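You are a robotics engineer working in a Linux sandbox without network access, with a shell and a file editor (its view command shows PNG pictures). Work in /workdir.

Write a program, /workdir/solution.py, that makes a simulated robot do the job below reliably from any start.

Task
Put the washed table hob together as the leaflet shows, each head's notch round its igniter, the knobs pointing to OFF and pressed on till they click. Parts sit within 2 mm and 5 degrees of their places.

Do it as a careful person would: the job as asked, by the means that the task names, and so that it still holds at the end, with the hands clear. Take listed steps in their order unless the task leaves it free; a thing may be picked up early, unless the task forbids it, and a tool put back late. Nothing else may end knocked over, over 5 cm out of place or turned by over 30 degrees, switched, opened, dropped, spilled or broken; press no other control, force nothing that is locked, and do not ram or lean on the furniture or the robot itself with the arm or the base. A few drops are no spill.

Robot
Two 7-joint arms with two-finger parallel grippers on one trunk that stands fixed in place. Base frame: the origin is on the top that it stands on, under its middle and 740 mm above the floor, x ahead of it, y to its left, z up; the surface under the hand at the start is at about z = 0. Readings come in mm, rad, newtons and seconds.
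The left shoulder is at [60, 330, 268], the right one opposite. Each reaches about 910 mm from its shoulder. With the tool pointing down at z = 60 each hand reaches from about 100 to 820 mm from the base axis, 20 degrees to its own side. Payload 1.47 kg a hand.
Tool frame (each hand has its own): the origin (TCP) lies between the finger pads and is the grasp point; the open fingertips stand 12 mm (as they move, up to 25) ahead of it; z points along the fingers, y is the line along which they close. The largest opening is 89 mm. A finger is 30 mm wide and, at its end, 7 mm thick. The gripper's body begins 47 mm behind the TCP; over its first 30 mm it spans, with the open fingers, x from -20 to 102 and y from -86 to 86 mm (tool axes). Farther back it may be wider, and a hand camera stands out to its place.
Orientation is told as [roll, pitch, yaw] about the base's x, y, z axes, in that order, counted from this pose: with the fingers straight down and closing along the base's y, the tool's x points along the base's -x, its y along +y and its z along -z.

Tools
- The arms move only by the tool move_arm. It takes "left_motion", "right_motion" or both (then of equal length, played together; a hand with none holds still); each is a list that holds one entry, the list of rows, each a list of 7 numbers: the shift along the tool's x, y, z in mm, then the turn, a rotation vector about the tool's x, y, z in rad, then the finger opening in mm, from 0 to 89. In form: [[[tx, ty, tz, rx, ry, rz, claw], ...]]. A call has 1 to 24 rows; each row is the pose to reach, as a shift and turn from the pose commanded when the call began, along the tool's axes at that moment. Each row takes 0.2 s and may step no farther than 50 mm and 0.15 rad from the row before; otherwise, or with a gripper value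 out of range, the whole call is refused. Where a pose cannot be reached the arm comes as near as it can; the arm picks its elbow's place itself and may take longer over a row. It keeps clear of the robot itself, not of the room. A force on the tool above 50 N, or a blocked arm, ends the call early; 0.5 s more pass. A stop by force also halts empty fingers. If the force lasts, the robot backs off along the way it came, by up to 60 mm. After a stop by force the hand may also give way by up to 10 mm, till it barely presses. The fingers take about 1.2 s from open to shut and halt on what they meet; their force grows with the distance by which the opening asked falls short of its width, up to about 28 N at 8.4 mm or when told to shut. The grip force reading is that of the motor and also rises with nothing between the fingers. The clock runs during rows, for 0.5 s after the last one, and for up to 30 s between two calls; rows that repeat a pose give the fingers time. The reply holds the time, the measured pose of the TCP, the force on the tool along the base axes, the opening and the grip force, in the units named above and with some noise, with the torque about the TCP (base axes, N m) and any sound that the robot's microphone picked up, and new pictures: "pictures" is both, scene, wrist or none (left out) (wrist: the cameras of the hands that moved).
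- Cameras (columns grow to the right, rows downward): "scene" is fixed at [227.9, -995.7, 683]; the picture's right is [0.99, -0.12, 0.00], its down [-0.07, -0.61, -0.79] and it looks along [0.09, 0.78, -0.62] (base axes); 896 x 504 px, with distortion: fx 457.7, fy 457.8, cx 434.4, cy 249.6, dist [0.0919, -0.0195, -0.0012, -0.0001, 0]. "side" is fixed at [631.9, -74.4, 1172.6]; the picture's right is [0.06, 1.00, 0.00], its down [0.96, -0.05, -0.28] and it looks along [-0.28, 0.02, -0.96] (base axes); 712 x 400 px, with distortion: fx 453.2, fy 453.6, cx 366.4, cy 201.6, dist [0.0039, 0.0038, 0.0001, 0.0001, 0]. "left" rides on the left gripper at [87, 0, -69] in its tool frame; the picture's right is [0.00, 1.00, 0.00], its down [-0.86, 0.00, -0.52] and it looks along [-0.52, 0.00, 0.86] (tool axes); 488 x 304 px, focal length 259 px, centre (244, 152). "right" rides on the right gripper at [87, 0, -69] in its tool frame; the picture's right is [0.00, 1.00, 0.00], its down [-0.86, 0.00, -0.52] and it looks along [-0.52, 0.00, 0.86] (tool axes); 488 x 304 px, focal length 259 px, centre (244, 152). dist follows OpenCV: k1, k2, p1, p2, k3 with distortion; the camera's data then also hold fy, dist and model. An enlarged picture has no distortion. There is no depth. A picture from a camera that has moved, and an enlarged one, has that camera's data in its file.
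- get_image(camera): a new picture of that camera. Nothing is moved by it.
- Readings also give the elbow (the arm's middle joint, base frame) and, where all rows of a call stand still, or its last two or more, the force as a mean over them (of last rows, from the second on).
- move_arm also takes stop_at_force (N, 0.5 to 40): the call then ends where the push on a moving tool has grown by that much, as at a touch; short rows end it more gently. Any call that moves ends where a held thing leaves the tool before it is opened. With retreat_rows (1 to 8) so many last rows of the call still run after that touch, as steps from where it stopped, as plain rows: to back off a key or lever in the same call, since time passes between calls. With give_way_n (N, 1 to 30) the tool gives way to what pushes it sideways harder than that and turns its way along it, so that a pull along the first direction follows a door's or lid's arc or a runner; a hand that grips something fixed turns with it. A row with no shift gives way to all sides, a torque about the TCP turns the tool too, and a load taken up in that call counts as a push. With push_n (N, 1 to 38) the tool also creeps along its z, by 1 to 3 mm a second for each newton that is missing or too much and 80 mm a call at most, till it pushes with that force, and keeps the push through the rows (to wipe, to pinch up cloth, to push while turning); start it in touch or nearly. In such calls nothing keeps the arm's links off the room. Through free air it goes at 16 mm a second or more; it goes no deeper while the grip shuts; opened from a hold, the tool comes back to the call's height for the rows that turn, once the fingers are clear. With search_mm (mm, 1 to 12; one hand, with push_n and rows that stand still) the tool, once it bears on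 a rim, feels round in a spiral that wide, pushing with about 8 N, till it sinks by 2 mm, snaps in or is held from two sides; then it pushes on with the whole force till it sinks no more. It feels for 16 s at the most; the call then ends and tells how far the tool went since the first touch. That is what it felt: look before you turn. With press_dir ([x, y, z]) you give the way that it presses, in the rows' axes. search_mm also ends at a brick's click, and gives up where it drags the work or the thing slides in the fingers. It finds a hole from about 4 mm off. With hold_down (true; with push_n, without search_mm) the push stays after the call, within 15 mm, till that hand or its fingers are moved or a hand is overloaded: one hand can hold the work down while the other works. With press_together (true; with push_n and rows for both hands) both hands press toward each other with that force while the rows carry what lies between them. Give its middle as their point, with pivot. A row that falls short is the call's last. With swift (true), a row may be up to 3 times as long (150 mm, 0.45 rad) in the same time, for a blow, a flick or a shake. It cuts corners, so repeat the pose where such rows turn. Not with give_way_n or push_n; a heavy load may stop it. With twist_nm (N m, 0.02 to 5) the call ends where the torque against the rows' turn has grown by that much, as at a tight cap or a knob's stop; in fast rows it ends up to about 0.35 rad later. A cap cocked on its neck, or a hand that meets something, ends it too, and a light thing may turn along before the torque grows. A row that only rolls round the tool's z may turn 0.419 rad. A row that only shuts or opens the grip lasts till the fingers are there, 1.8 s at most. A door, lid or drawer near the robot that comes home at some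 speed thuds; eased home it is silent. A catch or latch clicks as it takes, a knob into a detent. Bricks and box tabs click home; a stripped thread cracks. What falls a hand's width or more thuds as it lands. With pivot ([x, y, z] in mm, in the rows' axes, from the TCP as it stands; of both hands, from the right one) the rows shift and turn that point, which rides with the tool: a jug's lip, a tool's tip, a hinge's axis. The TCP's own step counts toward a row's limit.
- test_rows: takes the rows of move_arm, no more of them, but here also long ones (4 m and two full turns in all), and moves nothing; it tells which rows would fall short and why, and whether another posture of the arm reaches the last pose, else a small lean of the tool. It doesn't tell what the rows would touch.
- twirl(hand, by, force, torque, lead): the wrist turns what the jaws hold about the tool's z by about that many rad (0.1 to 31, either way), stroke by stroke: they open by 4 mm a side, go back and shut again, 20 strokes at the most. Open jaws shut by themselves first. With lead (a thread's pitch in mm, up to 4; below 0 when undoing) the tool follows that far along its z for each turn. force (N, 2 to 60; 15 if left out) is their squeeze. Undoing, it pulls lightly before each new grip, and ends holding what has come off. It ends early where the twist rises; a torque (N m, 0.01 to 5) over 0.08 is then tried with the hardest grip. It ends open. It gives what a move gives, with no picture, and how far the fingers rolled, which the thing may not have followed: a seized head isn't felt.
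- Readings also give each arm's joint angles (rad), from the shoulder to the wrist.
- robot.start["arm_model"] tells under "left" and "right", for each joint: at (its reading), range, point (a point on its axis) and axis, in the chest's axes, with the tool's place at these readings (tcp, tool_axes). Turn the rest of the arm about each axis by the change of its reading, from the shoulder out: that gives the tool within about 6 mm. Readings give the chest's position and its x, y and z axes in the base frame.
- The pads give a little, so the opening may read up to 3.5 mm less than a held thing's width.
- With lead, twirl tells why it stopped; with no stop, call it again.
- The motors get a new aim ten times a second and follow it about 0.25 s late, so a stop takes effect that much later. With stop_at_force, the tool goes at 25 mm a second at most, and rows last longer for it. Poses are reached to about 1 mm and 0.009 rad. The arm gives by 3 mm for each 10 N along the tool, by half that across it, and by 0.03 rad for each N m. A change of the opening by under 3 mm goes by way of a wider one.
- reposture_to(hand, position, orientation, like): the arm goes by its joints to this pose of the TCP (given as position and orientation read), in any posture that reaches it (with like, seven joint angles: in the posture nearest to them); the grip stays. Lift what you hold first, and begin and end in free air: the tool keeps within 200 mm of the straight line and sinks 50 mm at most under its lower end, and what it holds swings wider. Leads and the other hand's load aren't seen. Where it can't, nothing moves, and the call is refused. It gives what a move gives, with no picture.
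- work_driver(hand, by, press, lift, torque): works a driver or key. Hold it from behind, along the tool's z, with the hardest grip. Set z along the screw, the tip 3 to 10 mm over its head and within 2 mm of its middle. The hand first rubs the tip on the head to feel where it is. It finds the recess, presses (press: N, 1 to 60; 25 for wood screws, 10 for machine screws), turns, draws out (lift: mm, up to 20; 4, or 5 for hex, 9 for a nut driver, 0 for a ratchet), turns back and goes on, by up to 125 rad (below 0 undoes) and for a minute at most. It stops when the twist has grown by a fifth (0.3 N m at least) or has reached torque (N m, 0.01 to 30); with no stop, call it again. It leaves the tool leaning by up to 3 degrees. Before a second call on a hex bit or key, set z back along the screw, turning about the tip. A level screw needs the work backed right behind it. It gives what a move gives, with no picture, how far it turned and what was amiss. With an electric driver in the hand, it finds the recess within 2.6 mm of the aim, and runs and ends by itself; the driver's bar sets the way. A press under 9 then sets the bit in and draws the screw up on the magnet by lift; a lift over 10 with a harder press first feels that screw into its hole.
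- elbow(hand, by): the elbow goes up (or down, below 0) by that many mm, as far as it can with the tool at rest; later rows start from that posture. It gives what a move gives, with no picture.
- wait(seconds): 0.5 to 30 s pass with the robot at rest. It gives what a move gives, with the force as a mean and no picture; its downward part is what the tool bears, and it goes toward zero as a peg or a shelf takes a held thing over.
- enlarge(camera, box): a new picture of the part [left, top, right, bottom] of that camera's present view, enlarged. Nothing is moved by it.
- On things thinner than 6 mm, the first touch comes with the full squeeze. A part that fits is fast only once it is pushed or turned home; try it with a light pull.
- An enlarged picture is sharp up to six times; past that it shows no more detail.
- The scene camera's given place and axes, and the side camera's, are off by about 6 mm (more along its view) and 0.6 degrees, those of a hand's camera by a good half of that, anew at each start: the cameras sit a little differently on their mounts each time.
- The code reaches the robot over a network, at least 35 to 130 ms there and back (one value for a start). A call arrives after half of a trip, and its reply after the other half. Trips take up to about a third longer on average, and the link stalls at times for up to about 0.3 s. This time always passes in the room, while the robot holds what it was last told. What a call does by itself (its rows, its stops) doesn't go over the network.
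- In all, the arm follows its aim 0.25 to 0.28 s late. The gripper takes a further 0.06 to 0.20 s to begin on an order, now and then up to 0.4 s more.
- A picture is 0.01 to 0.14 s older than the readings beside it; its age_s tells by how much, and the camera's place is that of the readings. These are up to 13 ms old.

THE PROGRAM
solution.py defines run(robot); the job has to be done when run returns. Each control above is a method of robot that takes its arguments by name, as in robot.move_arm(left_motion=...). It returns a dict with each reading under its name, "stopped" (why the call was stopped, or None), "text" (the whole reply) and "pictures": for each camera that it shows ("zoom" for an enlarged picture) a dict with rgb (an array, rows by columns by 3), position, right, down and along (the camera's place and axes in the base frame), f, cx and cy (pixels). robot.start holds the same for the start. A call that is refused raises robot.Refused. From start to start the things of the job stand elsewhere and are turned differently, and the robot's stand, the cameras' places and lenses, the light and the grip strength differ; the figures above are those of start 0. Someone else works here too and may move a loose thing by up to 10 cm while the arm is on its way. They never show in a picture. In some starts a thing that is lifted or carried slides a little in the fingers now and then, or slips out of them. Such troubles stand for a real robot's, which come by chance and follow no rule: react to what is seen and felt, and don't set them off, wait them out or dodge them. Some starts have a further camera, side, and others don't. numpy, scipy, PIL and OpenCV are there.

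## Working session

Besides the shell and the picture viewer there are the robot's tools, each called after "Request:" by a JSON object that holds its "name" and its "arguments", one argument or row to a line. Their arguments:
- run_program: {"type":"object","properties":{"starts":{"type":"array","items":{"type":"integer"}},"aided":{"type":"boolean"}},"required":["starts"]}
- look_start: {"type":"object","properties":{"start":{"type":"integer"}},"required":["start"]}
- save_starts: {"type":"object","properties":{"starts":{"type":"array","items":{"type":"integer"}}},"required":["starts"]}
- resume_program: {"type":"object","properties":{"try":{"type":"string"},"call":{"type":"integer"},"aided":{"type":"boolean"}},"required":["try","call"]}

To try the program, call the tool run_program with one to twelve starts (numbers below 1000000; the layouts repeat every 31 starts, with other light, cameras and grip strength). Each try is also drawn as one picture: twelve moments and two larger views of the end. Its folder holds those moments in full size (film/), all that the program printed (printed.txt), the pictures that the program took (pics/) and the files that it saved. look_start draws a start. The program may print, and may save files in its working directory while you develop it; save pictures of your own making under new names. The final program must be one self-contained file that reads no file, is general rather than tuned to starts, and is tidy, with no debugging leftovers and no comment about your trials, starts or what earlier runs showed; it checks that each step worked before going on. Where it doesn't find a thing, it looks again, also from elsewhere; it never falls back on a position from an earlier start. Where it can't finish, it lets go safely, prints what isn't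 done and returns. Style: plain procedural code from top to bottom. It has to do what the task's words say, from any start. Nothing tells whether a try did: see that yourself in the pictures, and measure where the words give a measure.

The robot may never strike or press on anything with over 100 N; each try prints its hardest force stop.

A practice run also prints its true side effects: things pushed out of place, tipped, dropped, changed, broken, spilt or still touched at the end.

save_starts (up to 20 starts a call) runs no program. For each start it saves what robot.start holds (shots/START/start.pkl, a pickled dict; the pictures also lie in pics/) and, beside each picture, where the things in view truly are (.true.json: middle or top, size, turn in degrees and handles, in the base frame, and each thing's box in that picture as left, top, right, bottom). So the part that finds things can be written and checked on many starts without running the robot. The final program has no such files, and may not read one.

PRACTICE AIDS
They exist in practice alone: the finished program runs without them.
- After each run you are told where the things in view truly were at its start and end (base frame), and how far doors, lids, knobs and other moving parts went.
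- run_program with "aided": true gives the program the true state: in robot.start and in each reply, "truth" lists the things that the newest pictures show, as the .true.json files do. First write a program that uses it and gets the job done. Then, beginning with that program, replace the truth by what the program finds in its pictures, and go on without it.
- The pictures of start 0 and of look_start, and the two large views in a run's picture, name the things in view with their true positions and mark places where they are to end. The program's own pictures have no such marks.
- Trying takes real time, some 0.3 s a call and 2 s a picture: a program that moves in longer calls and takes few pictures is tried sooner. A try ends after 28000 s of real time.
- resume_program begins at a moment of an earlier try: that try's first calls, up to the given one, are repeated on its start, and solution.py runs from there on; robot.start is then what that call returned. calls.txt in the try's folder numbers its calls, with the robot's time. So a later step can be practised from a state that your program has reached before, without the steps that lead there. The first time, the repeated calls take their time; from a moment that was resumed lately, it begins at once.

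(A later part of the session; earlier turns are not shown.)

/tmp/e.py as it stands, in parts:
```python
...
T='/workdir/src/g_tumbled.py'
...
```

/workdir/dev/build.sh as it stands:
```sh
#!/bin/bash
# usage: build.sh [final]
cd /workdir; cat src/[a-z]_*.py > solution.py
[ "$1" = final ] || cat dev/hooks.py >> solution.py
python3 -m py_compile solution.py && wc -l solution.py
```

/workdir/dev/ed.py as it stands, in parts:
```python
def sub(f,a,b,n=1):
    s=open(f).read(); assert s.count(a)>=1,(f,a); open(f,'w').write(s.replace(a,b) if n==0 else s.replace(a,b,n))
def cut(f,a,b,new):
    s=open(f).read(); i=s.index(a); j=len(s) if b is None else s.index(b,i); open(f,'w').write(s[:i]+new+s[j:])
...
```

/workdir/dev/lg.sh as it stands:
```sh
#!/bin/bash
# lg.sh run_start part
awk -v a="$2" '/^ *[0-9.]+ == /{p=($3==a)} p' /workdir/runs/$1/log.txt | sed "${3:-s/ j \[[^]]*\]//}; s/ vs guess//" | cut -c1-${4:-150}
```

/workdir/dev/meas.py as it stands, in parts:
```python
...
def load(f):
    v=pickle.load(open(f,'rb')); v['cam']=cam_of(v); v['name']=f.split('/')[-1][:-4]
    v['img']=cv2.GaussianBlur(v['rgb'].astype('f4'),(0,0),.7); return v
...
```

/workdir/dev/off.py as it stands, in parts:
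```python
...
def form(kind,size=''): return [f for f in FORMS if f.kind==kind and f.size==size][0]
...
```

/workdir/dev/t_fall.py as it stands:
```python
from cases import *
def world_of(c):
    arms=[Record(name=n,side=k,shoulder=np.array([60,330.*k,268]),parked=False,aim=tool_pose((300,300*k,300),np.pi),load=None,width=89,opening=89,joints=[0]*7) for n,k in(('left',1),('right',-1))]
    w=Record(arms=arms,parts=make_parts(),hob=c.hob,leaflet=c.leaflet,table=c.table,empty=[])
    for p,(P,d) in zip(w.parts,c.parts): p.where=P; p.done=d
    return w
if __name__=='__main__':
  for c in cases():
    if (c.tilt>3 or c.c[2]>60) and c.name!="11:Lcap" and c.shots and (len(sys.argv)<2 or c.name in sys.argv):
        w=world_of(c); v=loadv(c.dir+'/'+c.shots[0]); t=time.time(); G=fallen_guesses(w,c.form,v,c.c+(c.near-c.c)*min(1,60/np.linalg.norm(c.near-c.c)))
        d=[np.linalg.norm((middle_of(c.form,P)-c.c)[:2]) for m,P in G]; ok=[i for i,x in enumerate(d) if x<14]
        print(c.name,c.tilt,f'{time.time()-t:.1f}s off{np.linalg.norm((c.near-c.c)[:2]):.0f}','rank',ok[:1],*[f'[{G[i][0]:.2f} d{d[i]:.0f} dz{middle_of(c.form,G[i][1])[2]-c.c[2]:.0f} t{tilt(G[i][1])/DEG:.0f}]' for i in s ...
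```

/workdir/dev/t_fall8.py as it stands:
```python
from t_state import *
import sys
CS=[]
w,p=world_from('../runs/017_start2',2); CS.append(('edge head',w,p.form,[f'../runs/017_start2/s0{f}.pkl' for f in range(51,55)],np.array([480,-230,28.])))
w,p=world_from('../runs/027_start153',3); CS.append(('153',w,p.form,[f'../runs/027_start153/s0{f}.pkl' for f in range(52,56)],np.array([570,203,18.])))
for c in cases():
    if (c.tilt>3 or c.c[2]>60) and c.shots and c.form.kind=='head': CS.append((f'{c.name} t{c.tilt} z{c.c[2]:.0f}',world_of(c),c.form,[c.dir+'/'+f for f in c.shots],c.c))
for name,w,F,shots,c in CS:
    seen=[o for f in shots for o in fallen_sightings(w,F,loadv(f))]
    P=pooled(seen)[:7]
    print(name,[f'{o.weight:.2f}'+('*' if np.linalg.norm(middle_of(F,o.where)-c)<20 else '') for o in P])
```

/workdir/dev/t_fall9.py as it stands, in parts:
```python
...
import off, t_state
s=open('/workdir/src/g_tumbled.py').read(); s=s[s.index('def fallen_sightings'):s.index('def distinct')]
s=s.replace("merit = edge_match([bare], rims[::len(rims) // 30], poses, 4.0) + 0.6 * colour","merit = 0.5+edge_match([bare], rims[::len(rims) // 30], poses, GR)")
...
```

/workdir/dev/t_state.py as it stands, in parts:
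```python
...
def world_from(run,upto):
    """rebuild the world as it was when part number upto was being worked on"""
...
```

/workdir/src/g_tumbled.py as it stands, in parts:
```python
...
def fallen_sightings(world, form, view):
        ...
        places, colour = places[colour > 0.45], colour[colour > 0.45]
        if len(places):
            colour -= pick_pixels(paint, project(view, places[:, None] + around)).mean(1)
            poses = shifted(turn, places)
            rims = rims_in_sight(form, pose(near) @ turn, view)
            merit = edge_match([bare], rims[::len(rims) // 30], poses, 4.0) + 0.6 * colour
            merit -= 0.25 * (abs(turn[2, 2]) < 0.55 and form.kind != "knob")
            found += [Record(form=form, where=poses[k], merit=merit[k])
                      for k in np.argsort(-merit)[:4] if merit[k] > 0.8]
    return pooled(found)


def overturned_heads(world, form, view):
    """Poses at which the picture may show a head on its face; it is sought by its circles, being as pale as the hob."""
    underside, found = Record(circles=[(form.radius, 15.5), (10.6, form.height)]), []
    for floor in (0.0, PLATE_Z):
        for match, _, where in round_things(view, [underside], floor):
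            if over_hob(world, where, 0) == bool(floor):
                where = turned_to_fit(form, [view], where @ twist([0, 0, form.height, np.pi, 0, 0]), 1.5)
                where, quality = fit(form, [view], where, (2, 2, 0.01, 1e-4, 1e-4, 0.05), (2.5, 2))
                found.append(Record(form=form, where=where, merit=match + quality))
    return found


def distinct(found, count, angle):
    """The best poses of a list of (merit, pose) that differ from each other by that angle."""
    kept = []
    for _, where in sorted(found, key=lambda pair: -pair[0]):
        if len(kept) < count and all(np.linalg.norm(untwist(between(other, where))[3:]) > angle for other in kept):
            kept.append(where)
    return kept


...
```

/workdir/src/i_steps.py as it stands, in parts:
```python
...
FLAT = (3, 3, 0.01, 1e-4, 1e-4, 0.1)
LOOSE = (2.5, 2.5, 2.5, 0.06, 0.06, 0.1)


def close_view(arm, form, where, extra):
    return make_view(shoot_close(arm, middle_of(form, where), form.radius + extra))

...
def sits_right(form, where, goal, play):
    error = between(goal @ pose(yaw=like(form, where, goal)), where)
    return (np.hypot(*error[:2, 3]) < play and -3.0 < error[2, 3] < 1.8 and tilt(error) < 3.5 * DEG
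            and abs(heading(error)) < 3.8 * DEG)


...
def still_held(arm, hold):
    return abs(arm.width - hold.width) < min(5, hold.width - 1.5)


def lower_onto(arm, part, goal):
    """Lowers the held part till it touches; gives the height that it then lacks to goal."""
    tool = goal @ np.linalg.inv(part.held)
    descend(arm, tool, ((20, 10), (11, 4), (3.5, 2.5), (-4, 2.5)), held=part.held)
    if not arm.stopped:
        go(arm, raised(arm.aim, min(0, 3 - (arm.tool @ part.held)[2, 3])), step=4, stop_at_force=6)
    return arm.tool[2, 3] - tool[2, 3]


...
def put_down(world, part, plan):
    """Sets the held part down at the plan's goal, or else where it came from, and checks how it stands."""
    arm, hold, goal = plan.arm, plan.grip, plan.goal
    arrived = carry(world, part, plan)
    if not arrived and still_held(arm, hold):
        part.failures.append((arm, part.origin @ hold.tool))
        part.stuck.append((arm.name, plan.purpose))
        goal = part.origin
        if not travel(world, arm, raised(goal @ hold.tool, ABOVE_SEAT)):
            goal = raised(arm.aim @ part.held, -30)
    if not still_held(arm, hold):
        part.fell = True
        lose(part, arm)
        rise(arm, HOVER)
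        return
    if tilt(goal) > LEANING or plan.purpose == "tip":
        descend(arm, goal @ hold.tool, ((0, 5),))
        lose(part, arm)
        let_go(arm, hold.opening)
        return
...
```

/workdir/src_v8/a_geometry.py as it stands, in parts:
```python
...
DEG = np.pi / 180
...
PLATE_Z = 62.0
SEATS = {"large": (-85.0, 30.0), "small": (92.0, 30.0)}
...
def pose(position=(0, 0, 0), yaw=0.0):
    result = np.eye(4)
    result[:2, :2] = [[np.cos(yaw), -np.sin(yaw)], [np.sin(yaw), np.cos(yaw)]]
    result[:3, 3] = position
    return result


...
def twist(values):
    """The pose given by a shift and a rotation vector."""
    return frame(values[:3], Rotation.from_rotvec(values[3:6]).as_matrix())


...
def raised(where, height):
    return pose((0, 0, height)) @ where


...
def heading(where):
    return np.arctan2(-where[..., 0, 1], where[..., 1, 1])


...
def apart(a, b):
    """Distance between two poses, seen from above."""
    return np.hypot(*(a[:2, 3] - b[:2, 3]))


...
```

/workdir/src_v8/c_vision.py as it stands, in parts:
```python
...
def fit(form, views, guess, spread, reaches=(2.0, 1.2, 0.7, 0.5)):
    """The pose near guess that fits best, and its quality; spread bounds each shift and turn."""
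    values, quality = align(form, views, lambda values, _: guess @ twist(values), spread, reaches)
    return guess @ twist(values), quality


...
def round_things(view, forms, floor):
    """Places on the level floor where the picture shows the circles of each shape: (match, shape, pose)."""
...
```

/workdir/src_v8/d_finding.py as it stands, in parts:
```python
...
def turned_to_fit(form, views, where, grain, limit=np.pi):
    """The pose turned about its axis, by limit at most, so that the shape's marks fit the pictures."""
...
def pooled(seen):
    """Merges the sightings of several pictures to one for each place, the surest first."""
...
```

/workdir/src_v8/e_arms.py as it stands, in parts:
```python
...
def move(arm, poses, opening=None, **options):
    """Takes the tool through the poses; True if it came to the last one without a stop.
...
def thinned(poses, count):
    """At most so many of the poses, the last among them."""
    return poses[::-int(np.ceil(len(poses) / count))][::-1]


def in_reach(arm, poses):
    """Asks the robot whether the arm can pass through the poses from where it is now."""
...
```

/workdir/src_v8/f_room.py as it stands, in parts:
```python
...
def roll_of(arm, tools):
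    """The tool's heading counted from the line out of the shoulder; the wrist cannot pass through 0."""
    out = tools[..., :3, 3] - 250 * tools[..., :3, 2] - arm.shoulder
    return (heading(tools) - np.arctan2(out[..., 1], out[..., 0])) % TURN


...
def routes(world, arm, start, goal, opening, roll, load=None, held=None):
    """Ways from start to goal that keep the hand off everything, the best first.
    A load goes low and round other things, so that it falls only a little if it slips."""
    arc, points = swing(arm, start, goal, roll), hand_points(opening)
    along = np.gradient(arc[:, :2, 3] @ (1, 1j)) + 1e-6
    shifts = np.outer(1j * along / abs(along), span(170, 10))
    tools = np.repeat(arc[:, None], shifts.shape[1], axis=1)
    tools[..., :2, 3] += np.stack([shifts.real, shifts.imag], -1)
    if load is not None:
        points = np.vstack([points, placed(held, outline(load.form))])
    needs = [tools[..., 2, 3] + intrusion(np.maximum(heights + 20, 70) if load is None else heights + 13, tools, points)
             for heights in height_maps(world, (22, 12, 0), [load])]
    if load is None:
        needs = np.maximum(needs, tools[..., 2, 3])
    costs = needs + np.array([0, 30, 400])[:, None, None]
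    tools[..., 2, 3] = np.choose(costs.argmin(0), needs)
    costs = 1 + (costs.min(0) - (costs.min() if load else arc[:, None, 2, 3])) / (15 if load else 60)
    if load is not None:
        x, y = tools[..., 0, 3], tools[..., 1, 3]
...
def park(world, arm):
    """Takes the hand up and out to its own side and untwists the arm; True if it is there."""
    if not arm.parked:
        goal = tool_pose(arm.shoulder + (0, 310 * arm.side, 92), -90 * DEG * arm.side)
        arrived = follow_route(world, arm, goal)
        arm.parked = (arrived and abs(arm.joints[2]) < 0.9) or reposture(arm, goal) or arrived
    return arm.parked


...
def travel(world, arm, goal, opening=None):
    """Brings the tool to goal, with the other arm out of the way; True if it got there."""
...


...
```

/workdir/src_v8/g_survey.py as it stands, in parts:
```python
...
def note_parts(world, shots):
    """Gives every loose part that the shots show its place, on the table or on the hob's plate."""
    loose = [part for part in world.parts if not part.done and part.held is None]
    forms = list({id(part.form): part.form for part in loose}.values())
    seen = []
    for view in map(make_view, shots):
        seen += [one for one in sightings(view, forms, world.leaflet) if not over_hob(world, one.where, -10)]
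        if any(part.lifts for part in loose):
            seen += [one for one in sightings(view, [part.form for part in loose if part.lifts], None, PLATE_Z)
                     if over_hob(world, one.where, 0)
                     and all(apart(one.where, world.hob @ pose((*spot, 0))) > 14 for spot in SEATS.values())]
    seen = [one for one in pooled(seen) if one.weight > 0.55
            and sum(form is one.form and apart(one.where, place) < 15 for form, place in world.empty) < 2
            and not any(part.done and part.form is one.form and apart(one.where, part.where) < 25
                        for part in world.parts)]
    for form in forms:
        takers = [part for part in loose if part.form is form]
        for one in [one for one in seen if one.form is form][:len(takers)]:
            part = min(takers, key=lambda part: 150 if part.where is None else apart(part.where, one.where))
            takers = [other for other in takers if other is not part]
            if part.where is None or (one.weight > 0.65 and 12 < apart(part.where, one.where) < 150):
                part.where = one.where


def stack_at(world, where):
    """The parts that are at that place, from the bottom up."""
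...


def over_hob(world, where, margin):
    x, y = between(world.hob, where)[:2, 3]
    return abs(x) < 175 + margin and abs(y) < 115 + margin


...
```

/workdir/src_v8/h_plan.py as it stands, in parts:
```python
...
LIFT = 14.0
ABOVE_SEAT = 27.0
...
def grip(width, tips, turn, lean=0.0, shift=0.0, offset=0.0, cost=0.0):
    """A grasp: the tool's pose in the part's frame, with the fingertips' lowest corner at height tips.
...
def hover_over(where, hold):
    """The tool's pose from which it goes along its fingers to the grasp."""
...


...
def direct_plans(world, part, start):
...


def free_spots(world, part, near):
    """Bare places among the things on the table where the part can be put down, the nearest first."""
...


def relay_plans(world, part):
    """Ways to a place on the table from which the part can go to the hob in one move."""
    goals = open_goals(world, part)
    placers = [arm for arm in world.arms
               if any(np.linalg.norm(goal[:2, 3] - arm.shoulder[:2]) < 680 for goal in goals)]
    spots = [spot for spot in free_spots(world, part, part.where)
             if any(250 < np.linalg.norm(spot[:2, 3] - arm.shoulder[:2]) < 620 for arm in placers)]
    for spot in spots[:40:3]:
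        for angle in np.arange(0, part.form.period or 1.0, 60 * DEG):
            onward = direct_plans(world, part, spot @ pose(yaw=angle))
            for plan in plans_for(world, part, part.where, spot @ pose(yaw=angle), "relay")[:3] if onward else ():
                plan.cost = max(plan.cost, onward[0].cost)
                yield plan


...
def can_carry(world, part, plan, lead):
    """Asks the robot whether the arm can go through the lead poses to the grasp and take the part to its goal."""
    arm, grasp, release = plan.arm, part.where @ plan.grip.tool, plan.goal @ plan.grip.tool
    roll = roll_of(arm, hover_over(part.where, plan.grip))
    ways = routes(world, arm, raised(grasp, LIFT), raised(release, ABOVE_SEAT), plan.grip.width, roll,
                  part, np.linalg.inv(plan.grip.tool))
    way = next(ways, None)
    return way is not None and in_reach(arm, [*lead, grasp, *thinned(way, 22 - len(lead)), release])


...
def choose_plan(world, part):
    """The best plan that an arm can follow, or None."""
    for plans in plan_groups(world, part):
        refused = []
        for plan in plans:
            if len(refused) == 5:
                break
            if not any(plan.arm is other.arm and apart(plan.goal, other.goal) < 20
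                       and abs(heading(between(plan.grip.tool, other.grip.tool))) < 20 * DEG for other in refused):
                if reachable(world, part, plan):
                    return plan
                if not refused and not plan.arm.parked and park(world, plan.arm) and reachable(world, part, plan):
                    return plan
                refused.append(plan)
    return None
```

```bash
cd /workdir/dev; cat > t_220.py <<'E'
from t_state import *
w,p=world_from('../runs/030_start220',8); p.where=pose((486.5,-232.2,0),-19.4*DEG)
print(w.hob[:3,3],heading(w.hob)/DEG,[(q.form.kind,q.where[:2,3].round()) for q in w.parts[8:]],w.table)
P=direct_plans(w,p,p.where)
for plan in P[:2]:
    arm=plan.arm; grasp,release=p.where@plan.grip.tool,plan.goal@plan.grip.tool
    print(arm.name,plan.cost)
    for way in routes(w,arm,raised(grasp,LIFT),raised(release,ABOVE_SEAT),plan.grip.width,roll_of(arm,hover_over(p.where,plan.grip)),p,np.linalg.inv(plan.grip.tool)):
        print(' '.join(f'({T[0,3]:.0f},{T[1,3]:.0f},{T[2,3]:.0f},y{heading(T)/DEG:.0f},n{np.hypot(T[0,3]-60,T[1,3]-330):.0f})' for T in way[-12:]))
E
python3 t_220.py; grep -h "meet the other arm" ../runs/0{2,3}*/log.txt | grep -v "^ *[0-9.]* *refused" | awk '{print $3,$4}' | sort | uniq -c | sort -rn | head; grep -c "meet the other arm" ../runs/0{2,3}*/log.txt | grep -v ":0"; grep -h -m1 "meet the other arm" ../runs/030_start220/log.txt
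```

```text
[256.4 107.7   0. ] 1.4000000000000001 [('support', array([ 486., -232.])), ('support', array([566., 581.])), ('knob', array([514., 420.])), ('knob', array([ 539., -378.]))] (np.float64(-387.0), np.float64(581.0))
right 1.8193551131020167
(271,-104,99,y-144,n483) (258,-90,144,y-138,n464) (258,-62,144,y-132,n439) (248,-40,159,y-126,n416) (243,-11,159,y-119,n387) (235,18,185,y-113,n357) (223,48,185,y-107,n326) (209,78,185,y-101,n293) (191,107,185,y-95,n259) (171,136,185,y-89,n224) (171,136,158,y-89,n224) (171,136,158,y-89,n224)
(286,-91,144,y-144,n478) (279,-69,144,y-138,n456) (271,-47,144,y-132,n432) (261,-25,159,y-126,n408) (255,5,159,y-119,n379) (245,35,185,y-113,n348) (228,57,185,y-107,n321) (209,78,185,y-101,n293) (191,107,185,y-95,n259) (171,136,185,y-89,n224) (171,136,158,y-89,n224) (171,136,158,y-89,n224)
(385,-7,159,y-144,n469) (366,14,185,y-138,n440) (346,34,185,y-132,n412) (324,53,185,y-126,n383) (301,70,185,y-119,n354) (277,86,185,y-113,n326) (252,101,185,y-107,n299) (226,114,185,y-101,n272) (199,126,185,y-95,n247) (171,136,185,y-89,n224) (171,136,158,y-89,n224) (171,136,158,y-89,n224)
right 1.9918457824419682
(271,-104,99,y-99,n483) (258,-90,144,y-98,n464) (251,-69,144,y-97,n442) (242,-48,159,y-96,n420) (231,-27,159,y-94,n396) (219,-7,159,y-93,n372) (209,22,185,y-92,n342) (200,60,185,y-91,n305) (188,98,185,y-90,n265) (171,136,185,y-89,n224) (171,136,158,y-89,n224) (171,136,158,y-89,n224)
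(286,-91,144,y-99,n478) (279,-69,144,y-98,n456) (271,-47,144,y-97,n432) (261,-25,159,y-96,n408) (255,5,159,y-94,n379) (245,35,185,y-93,n348) (228,57,185,y-92,n321) (209,78,185,y-91,n293) (191,107,185,y-90,n259) (171,136,185,y-89,n224) (171,136,158,y-89,n224) (171,136,158,y-89,n224)
(385,-7,159,y-99,n469) (366,14,185,y-98,n440) (346,34,185,y-97,n412) (324,53,185,y-96,n383) (301,70,185,y-94,n354) (277,86,185,y-93,n326) (252,101,185,y-92,n299) (226,114,185,y-91,n272) (199,126,185,y-90,n247) (171,136,185,y-89,n224) (171,136,158,y-89,n224) (171,136,158,y-89,n224)
      5 right (486.8,-232.1,69.3
      4 right (586.2,-245.1,69.3
      4 right (586.1,-244.7,69.3
      4 right (586.1,-244.0,69.3
      4 right (586.0,-245.0,69.3
      4 right (585.9,-244.2,69.3
      4 right (585.8,-245.3,69.3
      4 right (585.7,-245.3,69.3
      4 right (585.7,-245.1,69.3
      4 right (585.5,-245.4,69.3
../runs/023_start65/log.txt:3
../runs/023_start83/log.txt:2
../runs/029_start208/log.txt:1
../runs/029_start210/log.txt:1
../runs/030_start220/log.txt:70
../runs/030_start221/log.txt:2
 408.7    ! right (172.5,135.5,193.4 y-73.6 t10.7) w 73.8 F [0.1 0.1 0.1] None {'right hand out of reach, approached as far as the arm can': 'row 2 (row 2: the arm would meet the other arm; short by 7.0 mm and 0.0 rad)'}
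```

View /workdir/start0/pics/000_scene.png

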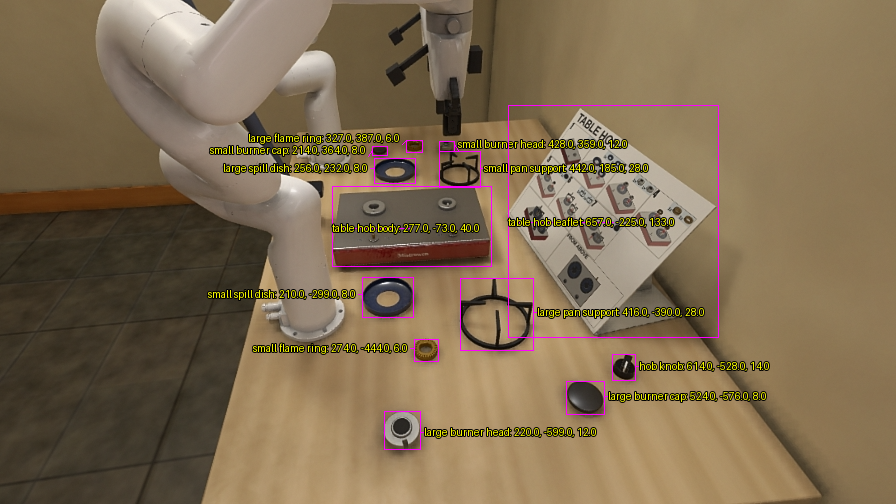

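```bash
cd /workdir; ls runs/030_start220 | head -20; ls runs/030_start220/film | head -3; python3 - <<'E'
import glob,json
ys=[]
for f in glob.glob('/workdir/shots/*/pics/*scene.true.json')+glob.glob('/workdir/shots/*/*scene*.true.json'):
    d=json.load(open(f))
    for t in (d if isinstance(d,list) else d.get('things',[])):
        m=t.get('middle') or t.get('top')
        ys.append((round(m[1]),round(m[0]),t.get('name')))
ys.sort(); print(len(ys),ys[:5],ys[-5:]); print(set(n for _,_,n in ys))
E
```

```text
calls.txt
film
film.png
log.txt
pics
printed.txt
s001.pkl
s002.pkl
s003.pkl
s004.pkl
s005.pkl
s006.pkl
s007.pkl
s008.pkl
s009.pkl
s010.pkl
s011.pkl
s012.pkl
s013.pkl
s014.pkl
00_0s.png
01_44s.png
02_88s.pngTraceback (most recent call last):
  File "<stdin>", line 7, in <module>
TypeError: 'NoneType' object is not subscriptable
```

```bash
cd /workdir; python3 - <<'E'
import glob,cv2,numpy as np
fs=sorted(glob.glob('runs/029_start*/pics/000_scene.png')+glob.glob('runs/030_start*/pics/000_scene.png'))
if not fs: fs=sorted(glob.glob('shots/*/pics/000_scene.png'))
print(len(fs))
ims=[cv2.resize(cv2.imread(f),(336,189),interpolation=cv2.INTER_AREA) for f in fs[:20]]
while len(ims)%4: ims.append(ims[0]*0)
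cv2.imwrite('dev/b.png',np.vstack([np.hstack(ims[i:i+4]) for i in range(0,len(ims),4)]))
E
```

```text
24
```

View /workdir/dev/b.png

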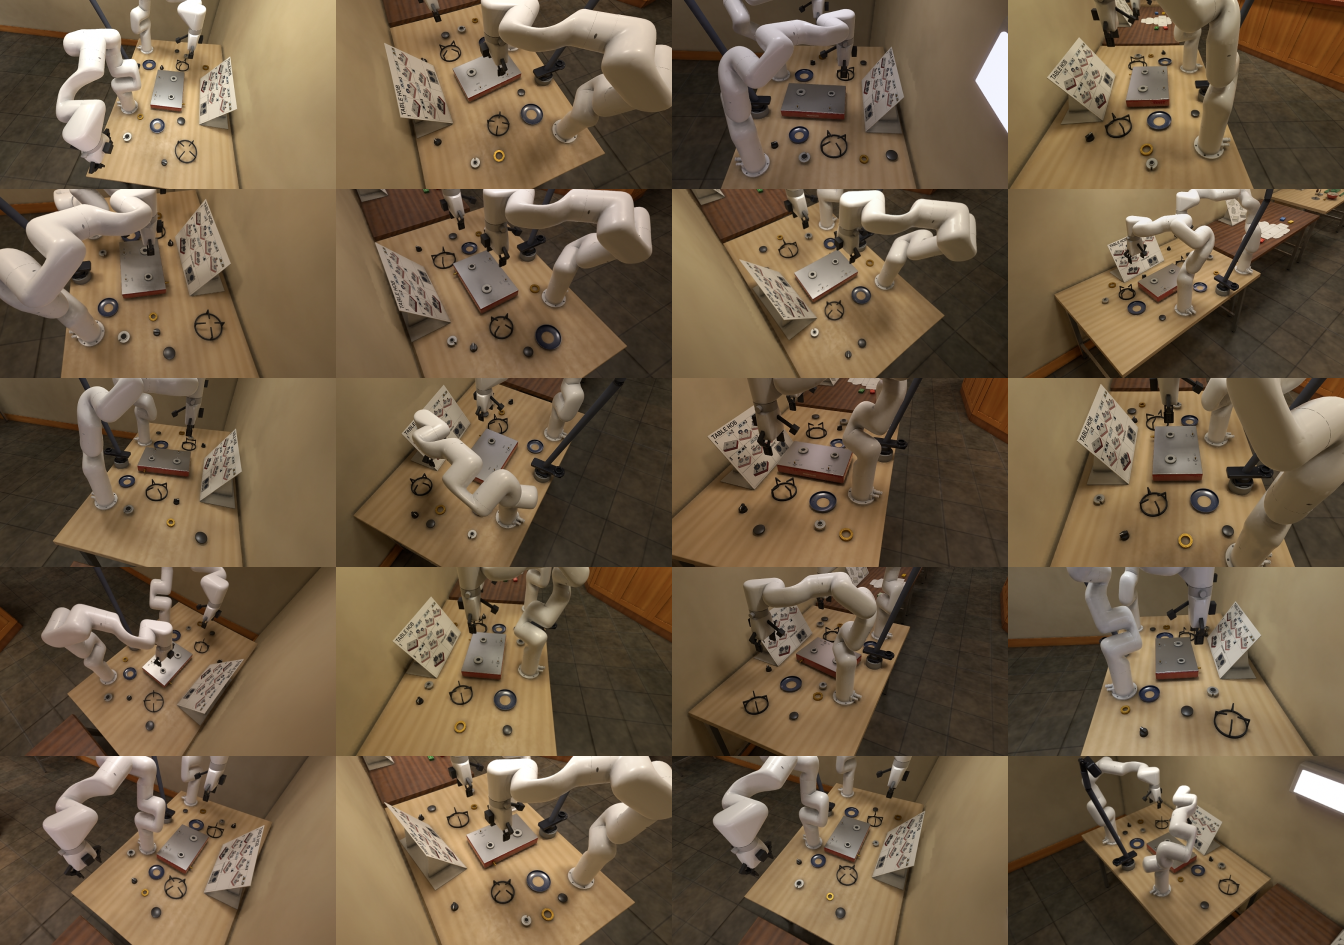

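```bash
cd /workdir; cat dev/ed.py; python3 - <<'E'
exec(open('/workdir/dev/ed.py').read())
T='/workdir/src/g_tumbled.py'
sub(F,"arm.shoulder + (0, 310 * arm.side, 92)","arm.shoulder + (0, 390 * arm.side, 80)")
sub(F,"else heights + 13,","else heights + 16,")
# overturned heads
cut(T,"def overturned_heads","def distinct",'''def overturned_heads(world, form, view):
    """Poses at which the picture may show a head on its face, sought by its circles since it is as pale as the hob."""
    underside, found = Record(circles=[(form.radius, 15.5), (10.6, form.height)]), []
    for floor in (0.0, PLATE_Z):
        for match, _, where in round_things(view, [underside], floor):
            if over_hob(world, where, 0) == bool(floor) and not on_seat(world, where) and not stack_at(world, where):
                where = turned_to_fit(form, [view], where @ twist([0, 0, form.height, np.pi, 0, 0]), 1.5)
                where, quality = fit(form, [view], where, (2, 2, 0.01, 1e-4, 1e-4, 0.05), (2.5, 2))
                found.append(Record(form=form, where=where, merit=match + quality))
    return found


''')
sub(T,"""                      for k in np.argsort(-merit)[:4] if merit[k] > 0.8]
    return pooled(found)""","""                      for k in np.argsort(-merit)[:4] if merit[k] > 0.8]
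    return pooled(found + (overturned_heads(world, form, view) if form.kind == "head" else []))""")
sub(G,"""                     if over_hob(world, one.where, 0)
                     and all(apart(one.where, world.hob @ pose((*spot, 0))) > 14 for spot in SEATS.values())]""",
"""                     if over_hob(world, one.where, 0) and not on_seat(world, one.where)]""")
sub(G,"def over_hob(",'''def on_seat(world, where):
    return any(apart(where, world.hob @ pose((*spot, 0))) < 14 for spot in SEATS.values())


def over_hob(''')
# planning
sub(H,'''    spots = [spot for spot in free_spots(world, part, part.where)
             if any(250 < np.linalg.norm(spot[:2, 3] - arm.shoulder[:2]) < 620 for arm in placers)]''',
'''    placers = [arm for arm in placers if (arm.name, "seat") not in part.stuck] or placers
    spots = [spot for spot in free_spots(world, part, part.where) if apart(spot, part.where) > 50
             and any(250 < np.linalg.norm(spot[:2, 3] - arm.shoulder[:2]) < 620 for arm in placers)]''')
sub(H,'''    way = next(ways, None)
    return way is not None and in_reach(arm, [*lead, grasp, *thinned(way, 22 - len(lead)), release])''',
'''    return any(in_reach(arm, [*lead, grasp, *thinned(way, 22 - len(lead)), release]) for way in ways)''')
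sub(H,'''                refused.append(plan)
    return None''','''                refused.append(plan)
        part.stuck += [(plan.arm.name, plan.purpose) for plan in refused[:2]]
    return None''')
# a part that hangs on by something else
sub(I,'''def lower_onto(''','''def dropped(arm, hold):
    """Whether the fingers are empty; where their opening is not that of the grip, they get time to shut first."""
    if arm.width > 1.5 and not still_held(arm, hold):
        move(arm, [arm.aim] * 6)
    return arm.width <= 1.5


def lower_onto(''')
sub(I,'''    if not arrived and still_held(arm, hold):
        part.failures.append((arm, part.origin @ hold.tool))
        part.stuck.append((arm.name, plan.purpose))
        goal = part.origin
        if not travel(world, arm, raised(goal @ hold.tool, ABOVE_SEAT)):
            goal = raised(arm.aim @ part.held, -30)
    if not still_held(arm, hold):
''','''    if not arrived and not dropped(arm, hold):
        if still_held(arm, hold):
            part.failures.append((arm, part.origin @ hold.tool))
            part.stuck.append((arm.name, plan.purpose))
        else:
            part.held = pose((0, 0, SAG)) @ part.held
        goal = part.origin
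        if not travel(world, arm, raised(goal @ np.linalg.inv(part.held), ABOVE_SEAT)):
            goal = raised(arm.aim @ part.held, -30)
    if dropped(arm, hold):
''')
sub(I,'''LOOSE = (2.5, 2.5, 2.5, 0.06, 0.06, 0.1)
''','''LOOSE = (2.5, 2.5, 2.5, 0.06, 0.06, 0.1)

# How much lower a part hangs once it has slid so far that the fingers hold it by something narrower.
SAG = 12.0
''')
E
dev/build.sh; cd dev; sed -i 's/^for c in cases/w,p=world_from("..\/runs\/030_start218",2); CS.append(("218",w,p.form,[f"..\/runs\/030_start218\/s0{f}.pkl" for f in range(45,49)],np.array([220,-233,74.])))\nfor c in cases/' t_fall8.py; python3 t_fall8.py; grep -n "214" ../runs/030_start214/log.txt | head -0; ./lg.sh 030_start214 knob
```

```text
def sub(f,a,b,n=1):
    s=open(f).read(); assert s.count(a)>=1,(f,a); open(f,'w').write(s.replace(a,b) if n==0 else s.replace(a,b,n))
def cut(f,a,b,new):
    s=open(f).read(); i=s.index(a); j=len(s) if b is None else s.index(b,i); open(f,'w').write(s[:i]+new+s[j:])
A,B,C,D,E_,F,G,H,I=[f'/workdir/src/{n}.py' for n in 'a_geometry b_shapes c_vision d_finding e_arms f_room g_survey h_plan i_steps'.split()]
HK='/workdir/dev/hooks.py'
2086 solution.py
edge head ['1.09', '0.97', '0.94', '0.93', '0.93', '0.89', '0.88']
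153 ['1.37*', '1.30', '1.21', '1.12', '1.07', '1.06', '1.05']
218 ['1.39*', '1.03', '1.03', '0.99', '0.97', '0.97', '0.96']
0:Lhead t0 z74 ['1.45*', '1.00', '0.86', '0.83']
11:Lhead t180 z12 ['1.47*', '1.04', '1.01', '0.93', '0.90', '0.88', '0.88']
2:Lhead t0 z74 ['1.37*', '1.00', '0.85', '0.85', '0.80']
24:Lhead t15 z76 ['1.34*', '1.21', '1.03', '1.03', '0.98', '0.88', '0.86']
 565.8 == knob (565.3,318.8,0.0 y-30.7 t0.0)
 565.8  plan left seat cost4.7 w35 (565.3,324.3,29.9 y-90.7 t27.0) roll257-> (340.8,-11.1,94.9 y20.1 t27.0) roll85
 573.1   standing s084.pkl q0.55 (566.8,318.9,0.0 y-33.3 t0.0) [1.2 0.8 0.0 |0.0 0.0 -2.7]
 582.5   pick True w 34.0
 591.1   held s086.pkl q0.54 w 34.0 slide(tool) [1.0 0.6 -0.5 |-0.8 1.6 -0.1]
 596.7    ! left (340.7,-10.8,95.8 y19.4 t28.6) w 34.0 F [ 0.6 -2.2 -1.1] None {'heard': 'snap'}
 596.7   lowered short 0.5 xy err [0.1 0.2] F [ 0.6 -2.2 -1.1] w 34.0
 600.5   seated s087.pkl q0.65 (346.5,-8.6,65.0 y79.5 t0.0) [0.8 -0.5 0.0 |0.0 -0.0 -0.5]
 600.5 == knob (200.0,-284.2,0.0 y62.0 t0.0)
 611.7  plan right seat cost3.8 w35 (203.8,-285.1,29.5 y167.0 t19.0) roll160-> (175.5,21.6,94.5 y-174.9 t19.0) roll124
 619.1    ! right (229.1,-291.0,104.8 y167.0 t19.2) w 52.3 F [ 0.3  0.3 -0.5] None {'right hand out of reach, approached as far as the arm can': 'row 
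 619.1    elbow right 1.3s [-0.7, -0.8, 0.8, 2.9, 0.6, 1.3, -0.2] [-0.3, -0.7, 0.4, 2.9, 0.3, 1.2, 0.1] z 493.0 529.8 tool [-0.1 0.0 0.3 |-0.0 0.0 -0.
 619.1   standing s088.pkl q0.58 (201.4,-284.5,-0.0 y64.7 t0.0) [0.4 -1.4 -0.0 |0.0 -0.0 2.8]
 628.7   pick True w 33.7
 632.9   held s090.pkl q0.67 w 33.7 slide(tool) [-0.6 0.8 0.2 |2.0 1.3 4.0]
 638.0    ! right (176.4,22.2,94.0 y-169.9 t20.5) w 33.7 F [-0.3 -0.5 -2.4] None {'heard': 'snap'}
 638.0   lowered short 0.3 xy err [-0.6 -0.3] F [-0.3 -0.5 -2.4] w 33.7
 641.9   seated s091.pkl q0.66 (171.5,20.8,65.0 y85.0 t0.0) [-0.4 0.0 0.0 |-0.0 -0.0 4.9]
 641.9  plan right seat cost0.1 w12 (171.5,20.8,105.1 y-95.0 t0.0) roll193-> (171.6,21.2,105.1 y-99.9 t0.0) roll188
 647.8   seated s092.pkl q0.74 (171.2,20.7,65.0 y83.8 t0.0) [-0.1 0.2 0.0 |-0.0 0.0 -1.3]
 657.6 END relay:Shead Shead:2picks search:Lcap Lcap:2picks
```

```bash
cd /workdir; python3 - <<'E'
exec(open('/workdir/dev/ed.py').read())
sub(I,"abs(heading(error)) < 3.8 * DEG","abs(heading(error)) < (1.8 + play) * DEG")
E
dev/build.sh
```

```text
2086 solution.py
```

Request:
{"name": "run_program", "arguments": {
  "starts": [218,220,251,249]
}}

```text
start 218: the program ran to its end; ended at 683 s after 530 calls; force stops 0; side effects: none; picture: runs/031_start218/film.png
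truly, at the start (base frame, mm): table hob body middle [294.0, -200.0, 40.0], turned -90.0 degrees; large spill dish middle [196.0, 91.0, 8.0], turned -66.0 degrees; large burner head middle [143.0, -657.0, 12.0], turned 5.0 degrees; large flame ring middle [569.0, 190.0, 6.0], turned -164.0 degrees; large burner cap middle [441.0, -704.0, 8.0], turned 81.0 degrees; large pan support middle [388.0, -477.0, 28.0], turned -65.0 degrees; small spill dish middle [169.0, -460.0, 8.0], turned -111.0 degrees; small burner head middle [481.0, -153.0, 12.0], turned -54.0 degrees; small flame ring middle [349.0, -648.0, 6.0], turned -112.0 degrees; small burner cap middle [372.0, 211.0, 8.0], turned -128.0 degrees; small pan support middle [405.0, 70.0, 28.0], turned -119.0 degrees; hob knob middle [7.0, 114.0, 14.0], turned 77.0 degrees; hob knob middle [54.0, -522.0, 14.0], turned 79.0 degrees; table hob leaflet middle [631.0, -213.0, 133.0], turned -90.0 degrees
truly, at the end (base frame, mm): table hob body middle [294.0, -200.0, 40.0], turned -90.0 degrees; large spill dish middle [313.0, -115.0, 70.0], turned -97.0 degrees; large burner head middle [314.0, -116.0, 75.0], turned -90.0 degrees; large flame ring middle [313.0, -116.0, 88.0], turned 151.0 degrees; large burner cap middle [313.0, -116.0, 96.0], turned 157.0 degrees; large pan support middle [313.0, -116.0, 90.0], turned 0.0 degrees; small spill dish middle [313.0, -292.0, 70.0], turned -127.0 degrees; small burner head middle [313.0, -292.0, 75.0], turned -90.0 degrees; small flame ring middle [313.0, -292.0, 88.0], turned -52.0 degrees; small burner cap middle [313.0, -292.0, 96.0], turned 174.0 degrees; small pan support middle [313.0, -293.0, 90.0], turned -90.0 degrees; hob knob middle [196.0, -115.0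, 79.0], turned -90.0 degrees; hob knob middle [196.0, -292.0, 79.0], turned -90.0 degrees
The hob is put together.
SLIP:Scap insp:t19 search:Scap Scap:2picks search:Ssupport Ssupport:2picks press:knob knob:2picks refusals 3

start 220: the program ran to its end; ended at 757 s after 553 calls; force stops 0; side effects: none; picture: runs/031_start220/film.png
truly, at the start (base frame, mm): table hob body middle [256.0, 119.0, 40.0], turned 1.0 degrees; large spill dish middle [205.0, 446.0, 8.0], turned -36.0 degrees; large burner head middle [140.0, -87.0, 12.0], turned 56.0 degrees; large flame ring middle [379.0, 495.0, 6.0], turned -143.0 degrees; large burner cap middle [316.0, -387.0, 8.0], turned 17.0 degrees; large pan support middle [487.0, -232.0, 28.0], turned -110.0 degrees; small spill dish middle [245.0, -226.0, 8.0], turned 68.0 degrees; small burner head middle [192.0, 572.0, 12.0], turned 0.0 degrees; small flame ring middle [78.0, -243.0, 6.0], turned 110.0 degrees; small burner cap middle [470.0, 334.0, 8.0], turned 17.0 degrees; small pan support middle [564.0, 583.0, 28.0], turned -65.0 degrees; hob knob middle [513.0, 421.0, 14.0], turned -12.0 degrees; hob knob middle [540.0, -378.0, 14.0], turned -113.0 degrees; table hob leaflet middle [633.0, 109.0, 133.0], turned -88.0 degrees
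truly, at the end (base frame, mm): table hob body middle [256.0, 119.0, 40.0], turned 1.0 degrees; large spill dish middle [170.0, 135.0, 70.0], turned -94.0 degrees; large burner head middle [171.0, 136.0, 75.0], turned 2.0 degrees; large flame ring middle [171.0, 135.0, 88.0], turned 128.0 degrees; large burner cap middle [170.0, 135.0, 96.0], turned 109.0 degrees; large pan support middle [170.0, 135.0, 90.0], turned -89.0 degrees; small spill dish middle [347.0, 140.0, 70.0], turned 85.0 degrees; small burner head middle [347.0, 140.0, 75.0], turned 2.0 degrees; small flame ring middle [348.0, 140.0, 88.0], turned 66.0 degrees; small burner cap middle [347.0, 139.0, 96.0], turned -27.0 degrees; small pan support middle [348.0, 140.0, 90.0], turned -89.0 degrees; hob knob middle [174.0, 19.0, 79.0], turned 2.0 degrees; hob knob middle [351.0, 23.0, 79.0], turned 2.0 degrees; paprika tin middle [158.0, -975.0, 10.0], turned -78.0 degrees
The hob is put together.
repost search:Lhead Lhead:2picks relay:Lsupport Lsupport:2picks refusals 19

start 251: the program ran to its end; ended at 739 s after 557 calls; force stops 0; side effects: none; picture: runs/031_start251/film.png
truly, at the start (base frame, mm): table hob body middle [256.0, 119.0, 40.0], turned 1.0 degrees; large spill dish middle [205.0, 446.0, 8.0], turned -36.0 degrees; large burner head middle [140.0, -87.0, 12.0], turned 56.0 degrees; large flame ring middle [379.0, 495.0, 6.0], turned -143.0 degrees; large burner cap middle [316.0, -387.0, 8.0], turned 17.0 degrees; large pan support middle [487.0, -232.0, 28.0], turned -110.0 degrees; small spill dish middle [245.0, -226.0, 8.0], turned 68.0 degrees; small burner head middle [192.0, 572.0, 12.0], turned 0.0 degrees; small flame ring middle [78.0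, -243.0, 6.0], turned 110.0 degrees; small burner cap middle [470.0, 334.0, 8.0], turned 17.0 degrees; small pan support middle [564.0, 583.0, 28.0], turned -65.0 degrees; hob knob middle [513.0, 421.0, 14.0], turned -12.0 degrees; hob knob middle [540.0, -378.0, 14.0], turned -113.0 degrees; table hob leaflet middle [633.0, 109.0, 133.0], turned -88.0 degrees
truly, at the end (base frame, mm): table hob body middle [256.0, 119.0, 40.0], turned 1.0 degrees; large spill dish middle [171.0, 135.0, 70.0], turned 176.0 degrees; large burner head middle [171.0, 136.0, 75.0], turned 1.0 degrees; large flame ring middle [171.0, 135.0, 88.0], turned 128.0 degrees; large burner cap middle [171.0, 136.0, 96.0], turned 64.0 degrees; large pan support middle [170.0, 136.0, 90.0], turned -89.0 degrees; small spill dish middle [348.0, 140.0, 70.0], turned 67.0 degrees; small burner head middle [347.0, 140.0, 75.0], turned 2.0 degrees; small flame ring middle [347.0, 140.0, 88.0], turned 36.0 degrees; small burner cap middle [347.0, 141.0, 96.0], turned -26.0 degrees; small pan support middle [348.0, 140.0, 90.0], turned -89.0 degrees; hob knob middle [174.0, 19.0, 79.0], turned 1.0 degrees; hob knob middle [351.0, 23.0, 79.0], turned 1.0 degrees
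The hob is put together.
search:Sdish Sdish:2picks hover:Sring hover:Lcap relay:Lsupport Lsupport:2picks press:knob press:knob refusals 21

start 249: the program ran to its end; ended at 564 s after 443 calls; force stops 0; side effects: none; picture: runs/031_start249/film.png
truly, at the start (base frame, mm): table hob body middle [294.0, -200.0, 40.0], turned -90.0 degrees; large spill dish middle [196.0, 91.0, 8.0], turned -66.0 degrees; large burner head middle [144.0, -657.0, 12.0], turned 5.0 degrees; large flame ring middle [569.0, 190.0, 6.0], turned -164.0 degrees; large burner cap middle [442.0, -704.0, 8.0], turned 81.0 degrees; large pan support middle [388.0, -477.0, 28.0], turned -65.0 degrees; small spill dish middle [169.0, -460.0, 8.0], turned -111.0 degrees; small burner head middle [481.0, -153.0, 12.0], turned -54.0 degrees; small flame ring middle [350.0, -647.0, 6.0], turned -112.0 degrees; small burner cap middle [372.0, 211.0, 8.0], turned -128.0 degrees; small pan support middle [405.0, 70.0, 28.0], turned -119.0 degrees; hob knob middle [7.0, 114.0, 14.0], turned 77.0 degrees; hob knob middle [54.0, -522.0, 14.0], turned 79.0 degrees
truly, at the end (base frame, mm): table hob body middle [294.0, -200.0, 40.0], turned -90.0 degrees; large spill dish middle [313.0, -115.0, 70.0], turned -97.0 degrees; large burner head middle [313.0, -115.0, 75.0], turned -90.0 degrees; large flame ring middle [313.0, -115.0, 88.0], turned 151.0 degrees; large burner cap middle [313.0, -115.0, 96.0], turned 157.0 degrees; large pan support middle [314.0, -115.0, 90.0], turned 0.0 degrees; small spill dish middle [312.0, -292.0, 70.0], turned -125.0 degrees; small burner head middle [314.0, -292.0, 75.0], turned -89.0 degrees; small flame ring middle [313.0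, -292.0, 88.0], turned -51.0 degrees; small burner cap middle [313.0, -292.0, 96.0], turned -172.0 degrees; small pan support middle [313.0, -292.0, 90.0], turned -180.0 degrees; hob knob middle [196.0, -115.0, 79.0], turned -90.0 degrees; hob knob middle [196.0, -292.0, 79.0], turned -92.0 degrees
The hob is put together.
press:knob refusals 0
```

```bash
cd /workdir; ls runs | tail -5; dev/lg.sh 031_start220 Lsupport 's/ j \[[^]]*\]//' 210 | head -30; echo; dev/lg.sh 031_start251 Sring 's/ j \[[^]]*\]//' 230 | head; dev/lg.sh 031_start251 Lcap 's/ j \[[^]]*\]//' 230 | head; grep -h repost runs/031_start220/log.txt | head -3
```

```text
030_start223
031_start218
031_start220
031_start249
031_start251
 542.8 == Lsupport (486.9,-231.9,-0.0 y-19.7 t0.0)
 551.2    unreachable right (486.9,-231.9,69.3 y160.3 t0.0) right hand would fall short: row 21, 22, 23 (row 21: the arm would meet the other arm; short by 5.0 mm and 0.017 rad; another posture of the arm reach
 551.2    unreachable right (486.9,-231.9,69.3 y-109.7 t0.0) right hand would fall short: row 21, 22, 23 (row 21: the arm would meet the other arm; short by 6.0 mm and 0.0 rad; another posture of the arm reache
 551.2    unreachable right (486.9,-231.9,69.3 y70.3 t0.0) right hand would fall short: row 21, 22 (row 21: the arm would meet the other arm; short by 11.0 mm and 0.035 rad; another posture of the arm reaches t
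 551.2    unreachable right (486.9,-231.9,69.3 y-19.7 t0.0) right hand would fall short: row 20, 21, 22 (row 20: the arm would meet the other arm; short by 10.0 mm and 0.017 rad; another posture of the arm reac
 551.2  plan right relay cost0.7 w38 (486.9,-231.9,69.3 y160.3 t0.0) roll147-> (410.0,-175.0,69.3 y180.0 t0.0) roll156
 560.9   standing s072.pkl q0.67 (486.7,-231.8,-0.0 y-19.7 t0.0) [-0.2 0.0 -0.0 |-0.0 -0.0 -0.0]
 570.6   pick True w 38.1
 572.6   held s074.pkl q0.69 w 38.1 slide(tool) [-0.2 -0.4 0.0 |0.1 -0.1 -0.2]
 578.3   lowered short 0.2 xy err [0.1 0.2] F [ 0.1  0.6 -2.7] w 38.1
 581.9   standing s075.pkl q0.64 (410.0,-174.7,0.0 y-0.0 t0.0) [0.0 0.3 0.0 |0.0 -0.0 -0.0]
 590.2  plan left seat cost0.7 w38 (410.0,-174.7,69.3 y90.0 t0.0) roll145-> (170.7,135.7,131.3 y91.4 t0.0) roll152
 604.3   standing s076.pkl q0.74 (409.9,-175.0,0.0 y0.0 t0.0) [-0.1 -0.2 0.0 |-0.0 -0.0 0.1]
 614.5   pick True w 38.1
 618.9   held s078.pkl q0.76 w 38.1 slide(tool) [-0.0 0.1 -0.0 |-0.0 -0.1 0.3]
 624.6   lowered short 0.5 xy err [-0.9 -0.2] F [-0.4 -0.2 -2.3] w 38.1
 629.5   lowered short 0.0 xy err [-0.75 -0.13] F [ 0.   0.  -2.2] centred 4.9s False
 632.9   seated s079.pkl q0.71 (170.3,136.0,62.0 y1.3 t0.0) [-0.5 0.3 0.0 |-0.0 0.0 -0.1]

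 338.9 == Sring (79.2,-243.4,-0.0 y0.0 t0.0)
 349.1  plan right seat cost4.2 w43 (80.5,-238.4,29.2 y-105.0 t27.0) roll179-> (352.2,142.7,111.2 y-148.6 t27.0) roll158
 360.2    ! right (90.5,-204.3,100.7 y-105.0 t27.2) w 60.9 F [-0.3  0.1 -0.4] None {'right hand out of reach, approached as far as the arm can': 'row 1'}
 360.2    elbow right 1.3s [0.7, -0.7, 0.7, 2.9, 0.4, 1.3, -0.3] [1.2, -0.6, 0.2, 3.0, 0.1, 1.3, -0.1] z 513.4 535.6 tool [0.0 -0.4 -0.5 |0.1 0.2 0.1]
 360.2   standing s059.pkl q0.90 (78.4,-242.7,0.0 y0.0 t0.0) [-0.8 0.6 0.0 |-0.0 0.0 0.0]
 360.2    refused at hover right hand would fall short: row 6 (row 6: the arm would meet the robot's body; short by 17.0 mm and 0.0 rad; another posture of the arm reaches the last pose)
 360.2    unreachable right (77.1,-237.7,29.2 y-75.0 t27.0) right hand would fall short: row 6, 7 (row 6: the arm would meet the robot's body; short by 22.0 mm and 0.0 rad; another posture of the arm reaches the last pose)
 402.3    ! right (59.7,-720.6,349.5 y90.1 t0.2) w 60.9 F [-0.1  0.1  0.6] None {'right hand out of reach, approached as far as the arm can': 'row 1'}
 402.3    elbow right 1.5s [-0.2, -0.7, -1.0, 2.0, -0.6, 1.7, 0.6] [-1.0, -0.3, -0.5, 2.0, -0.2, 1.5, 0.1] z 506.9 561.0 tool [0.1 -0.7 0.6 |0.1 -0.1 -0.2]
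 402.3  plan right seat cost5.4 w43 (77.1,-237.7,29.2 y-75.0 t27.0) roll192-> (352.2,142.7,111.2 y-148.6 t27.0) roll158
 436.6 == Lcap (317.4,-386.9,0.0 y0.0 t0.0)
 436.6  plan right seat cost1.4 w56 (315.8,-387.4,30.2 y-165.0 t10.0) roll213-> (171.3,134.1,118.2 y-73.6 t10.0) roll213
 446.9    ! right (302.5,-390.7,108.3 y-165.0 t9.6) w 74.3 F [ 0.2 -0.4  0.3] None {'right hand out of reach, approached as far as the arm can': 'row 1'}
 446.9    elbow right 1.3s [0.2, -0.9, -0.7, 3.0, -0.7, 0.8, -0.1] [-0.1, -0.8, -0.2, 3.1, -0.1, 0.7, -0.5] z 474.7 512.2 tool [0.4 -0.1 0.8 |0.0 0.0 -0.1]
 446.9   standing s065.pkl q0.92 (316.4,-387.3,0.0 y-0.0 t0.0) [-1.0 -0.4 0.0 |-0.0 0.0 -0.0]
 446.9    refused at hover right hand would fall short: row 21 (row 21: the arm would meet the other arm; short by 4.0 mm and 0.0 rad; another posture of the arm reaches the last pose)
 446.9  plan right seat cost1.4 w56 (314.2,-389.5,31.4 y-135.0 t19.0) roll256-> (170.9,132.5,119.4 y-88.6 t19.0) roll198
 452.5    ! right (295.4,-408.3,107.3 y-135.0 t18.9) w 74.3 F [ 0.2 -0.1 -0.4] None {'right hand out of reach, approached as far as the arm can': 'row 1'}
 452.5    elbow right 1.1s [-0.1, -0.8, -0.6, 3.1, -0.2, 0.7, -1.2] [-0.2, -0.8, -0.4, 3.1, 0.1, 0.7, -1.4] z 498.1 513.9 tool [0.1 -0.1 0.4 |-0.0 -0.1 0.1]
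 452.5   standing s067.pkl q1.00 (316.3,-387.4,0.0 y-0.0 t0.0) [-0.1 -0.0 0.0 |-0.0 0.0 -0.0]
 268.7   reposture left True [-3.0, 1.0, 2.2, 1.9, -0.8, 1.9, 0.8] [-1.5, -0.3, -0.0, 2.0, -0.0, 1.4, 0.0]
 757.0 END repost search:Lhead Lhead:2picks relay:Lsupport Lsupport:2picks
```

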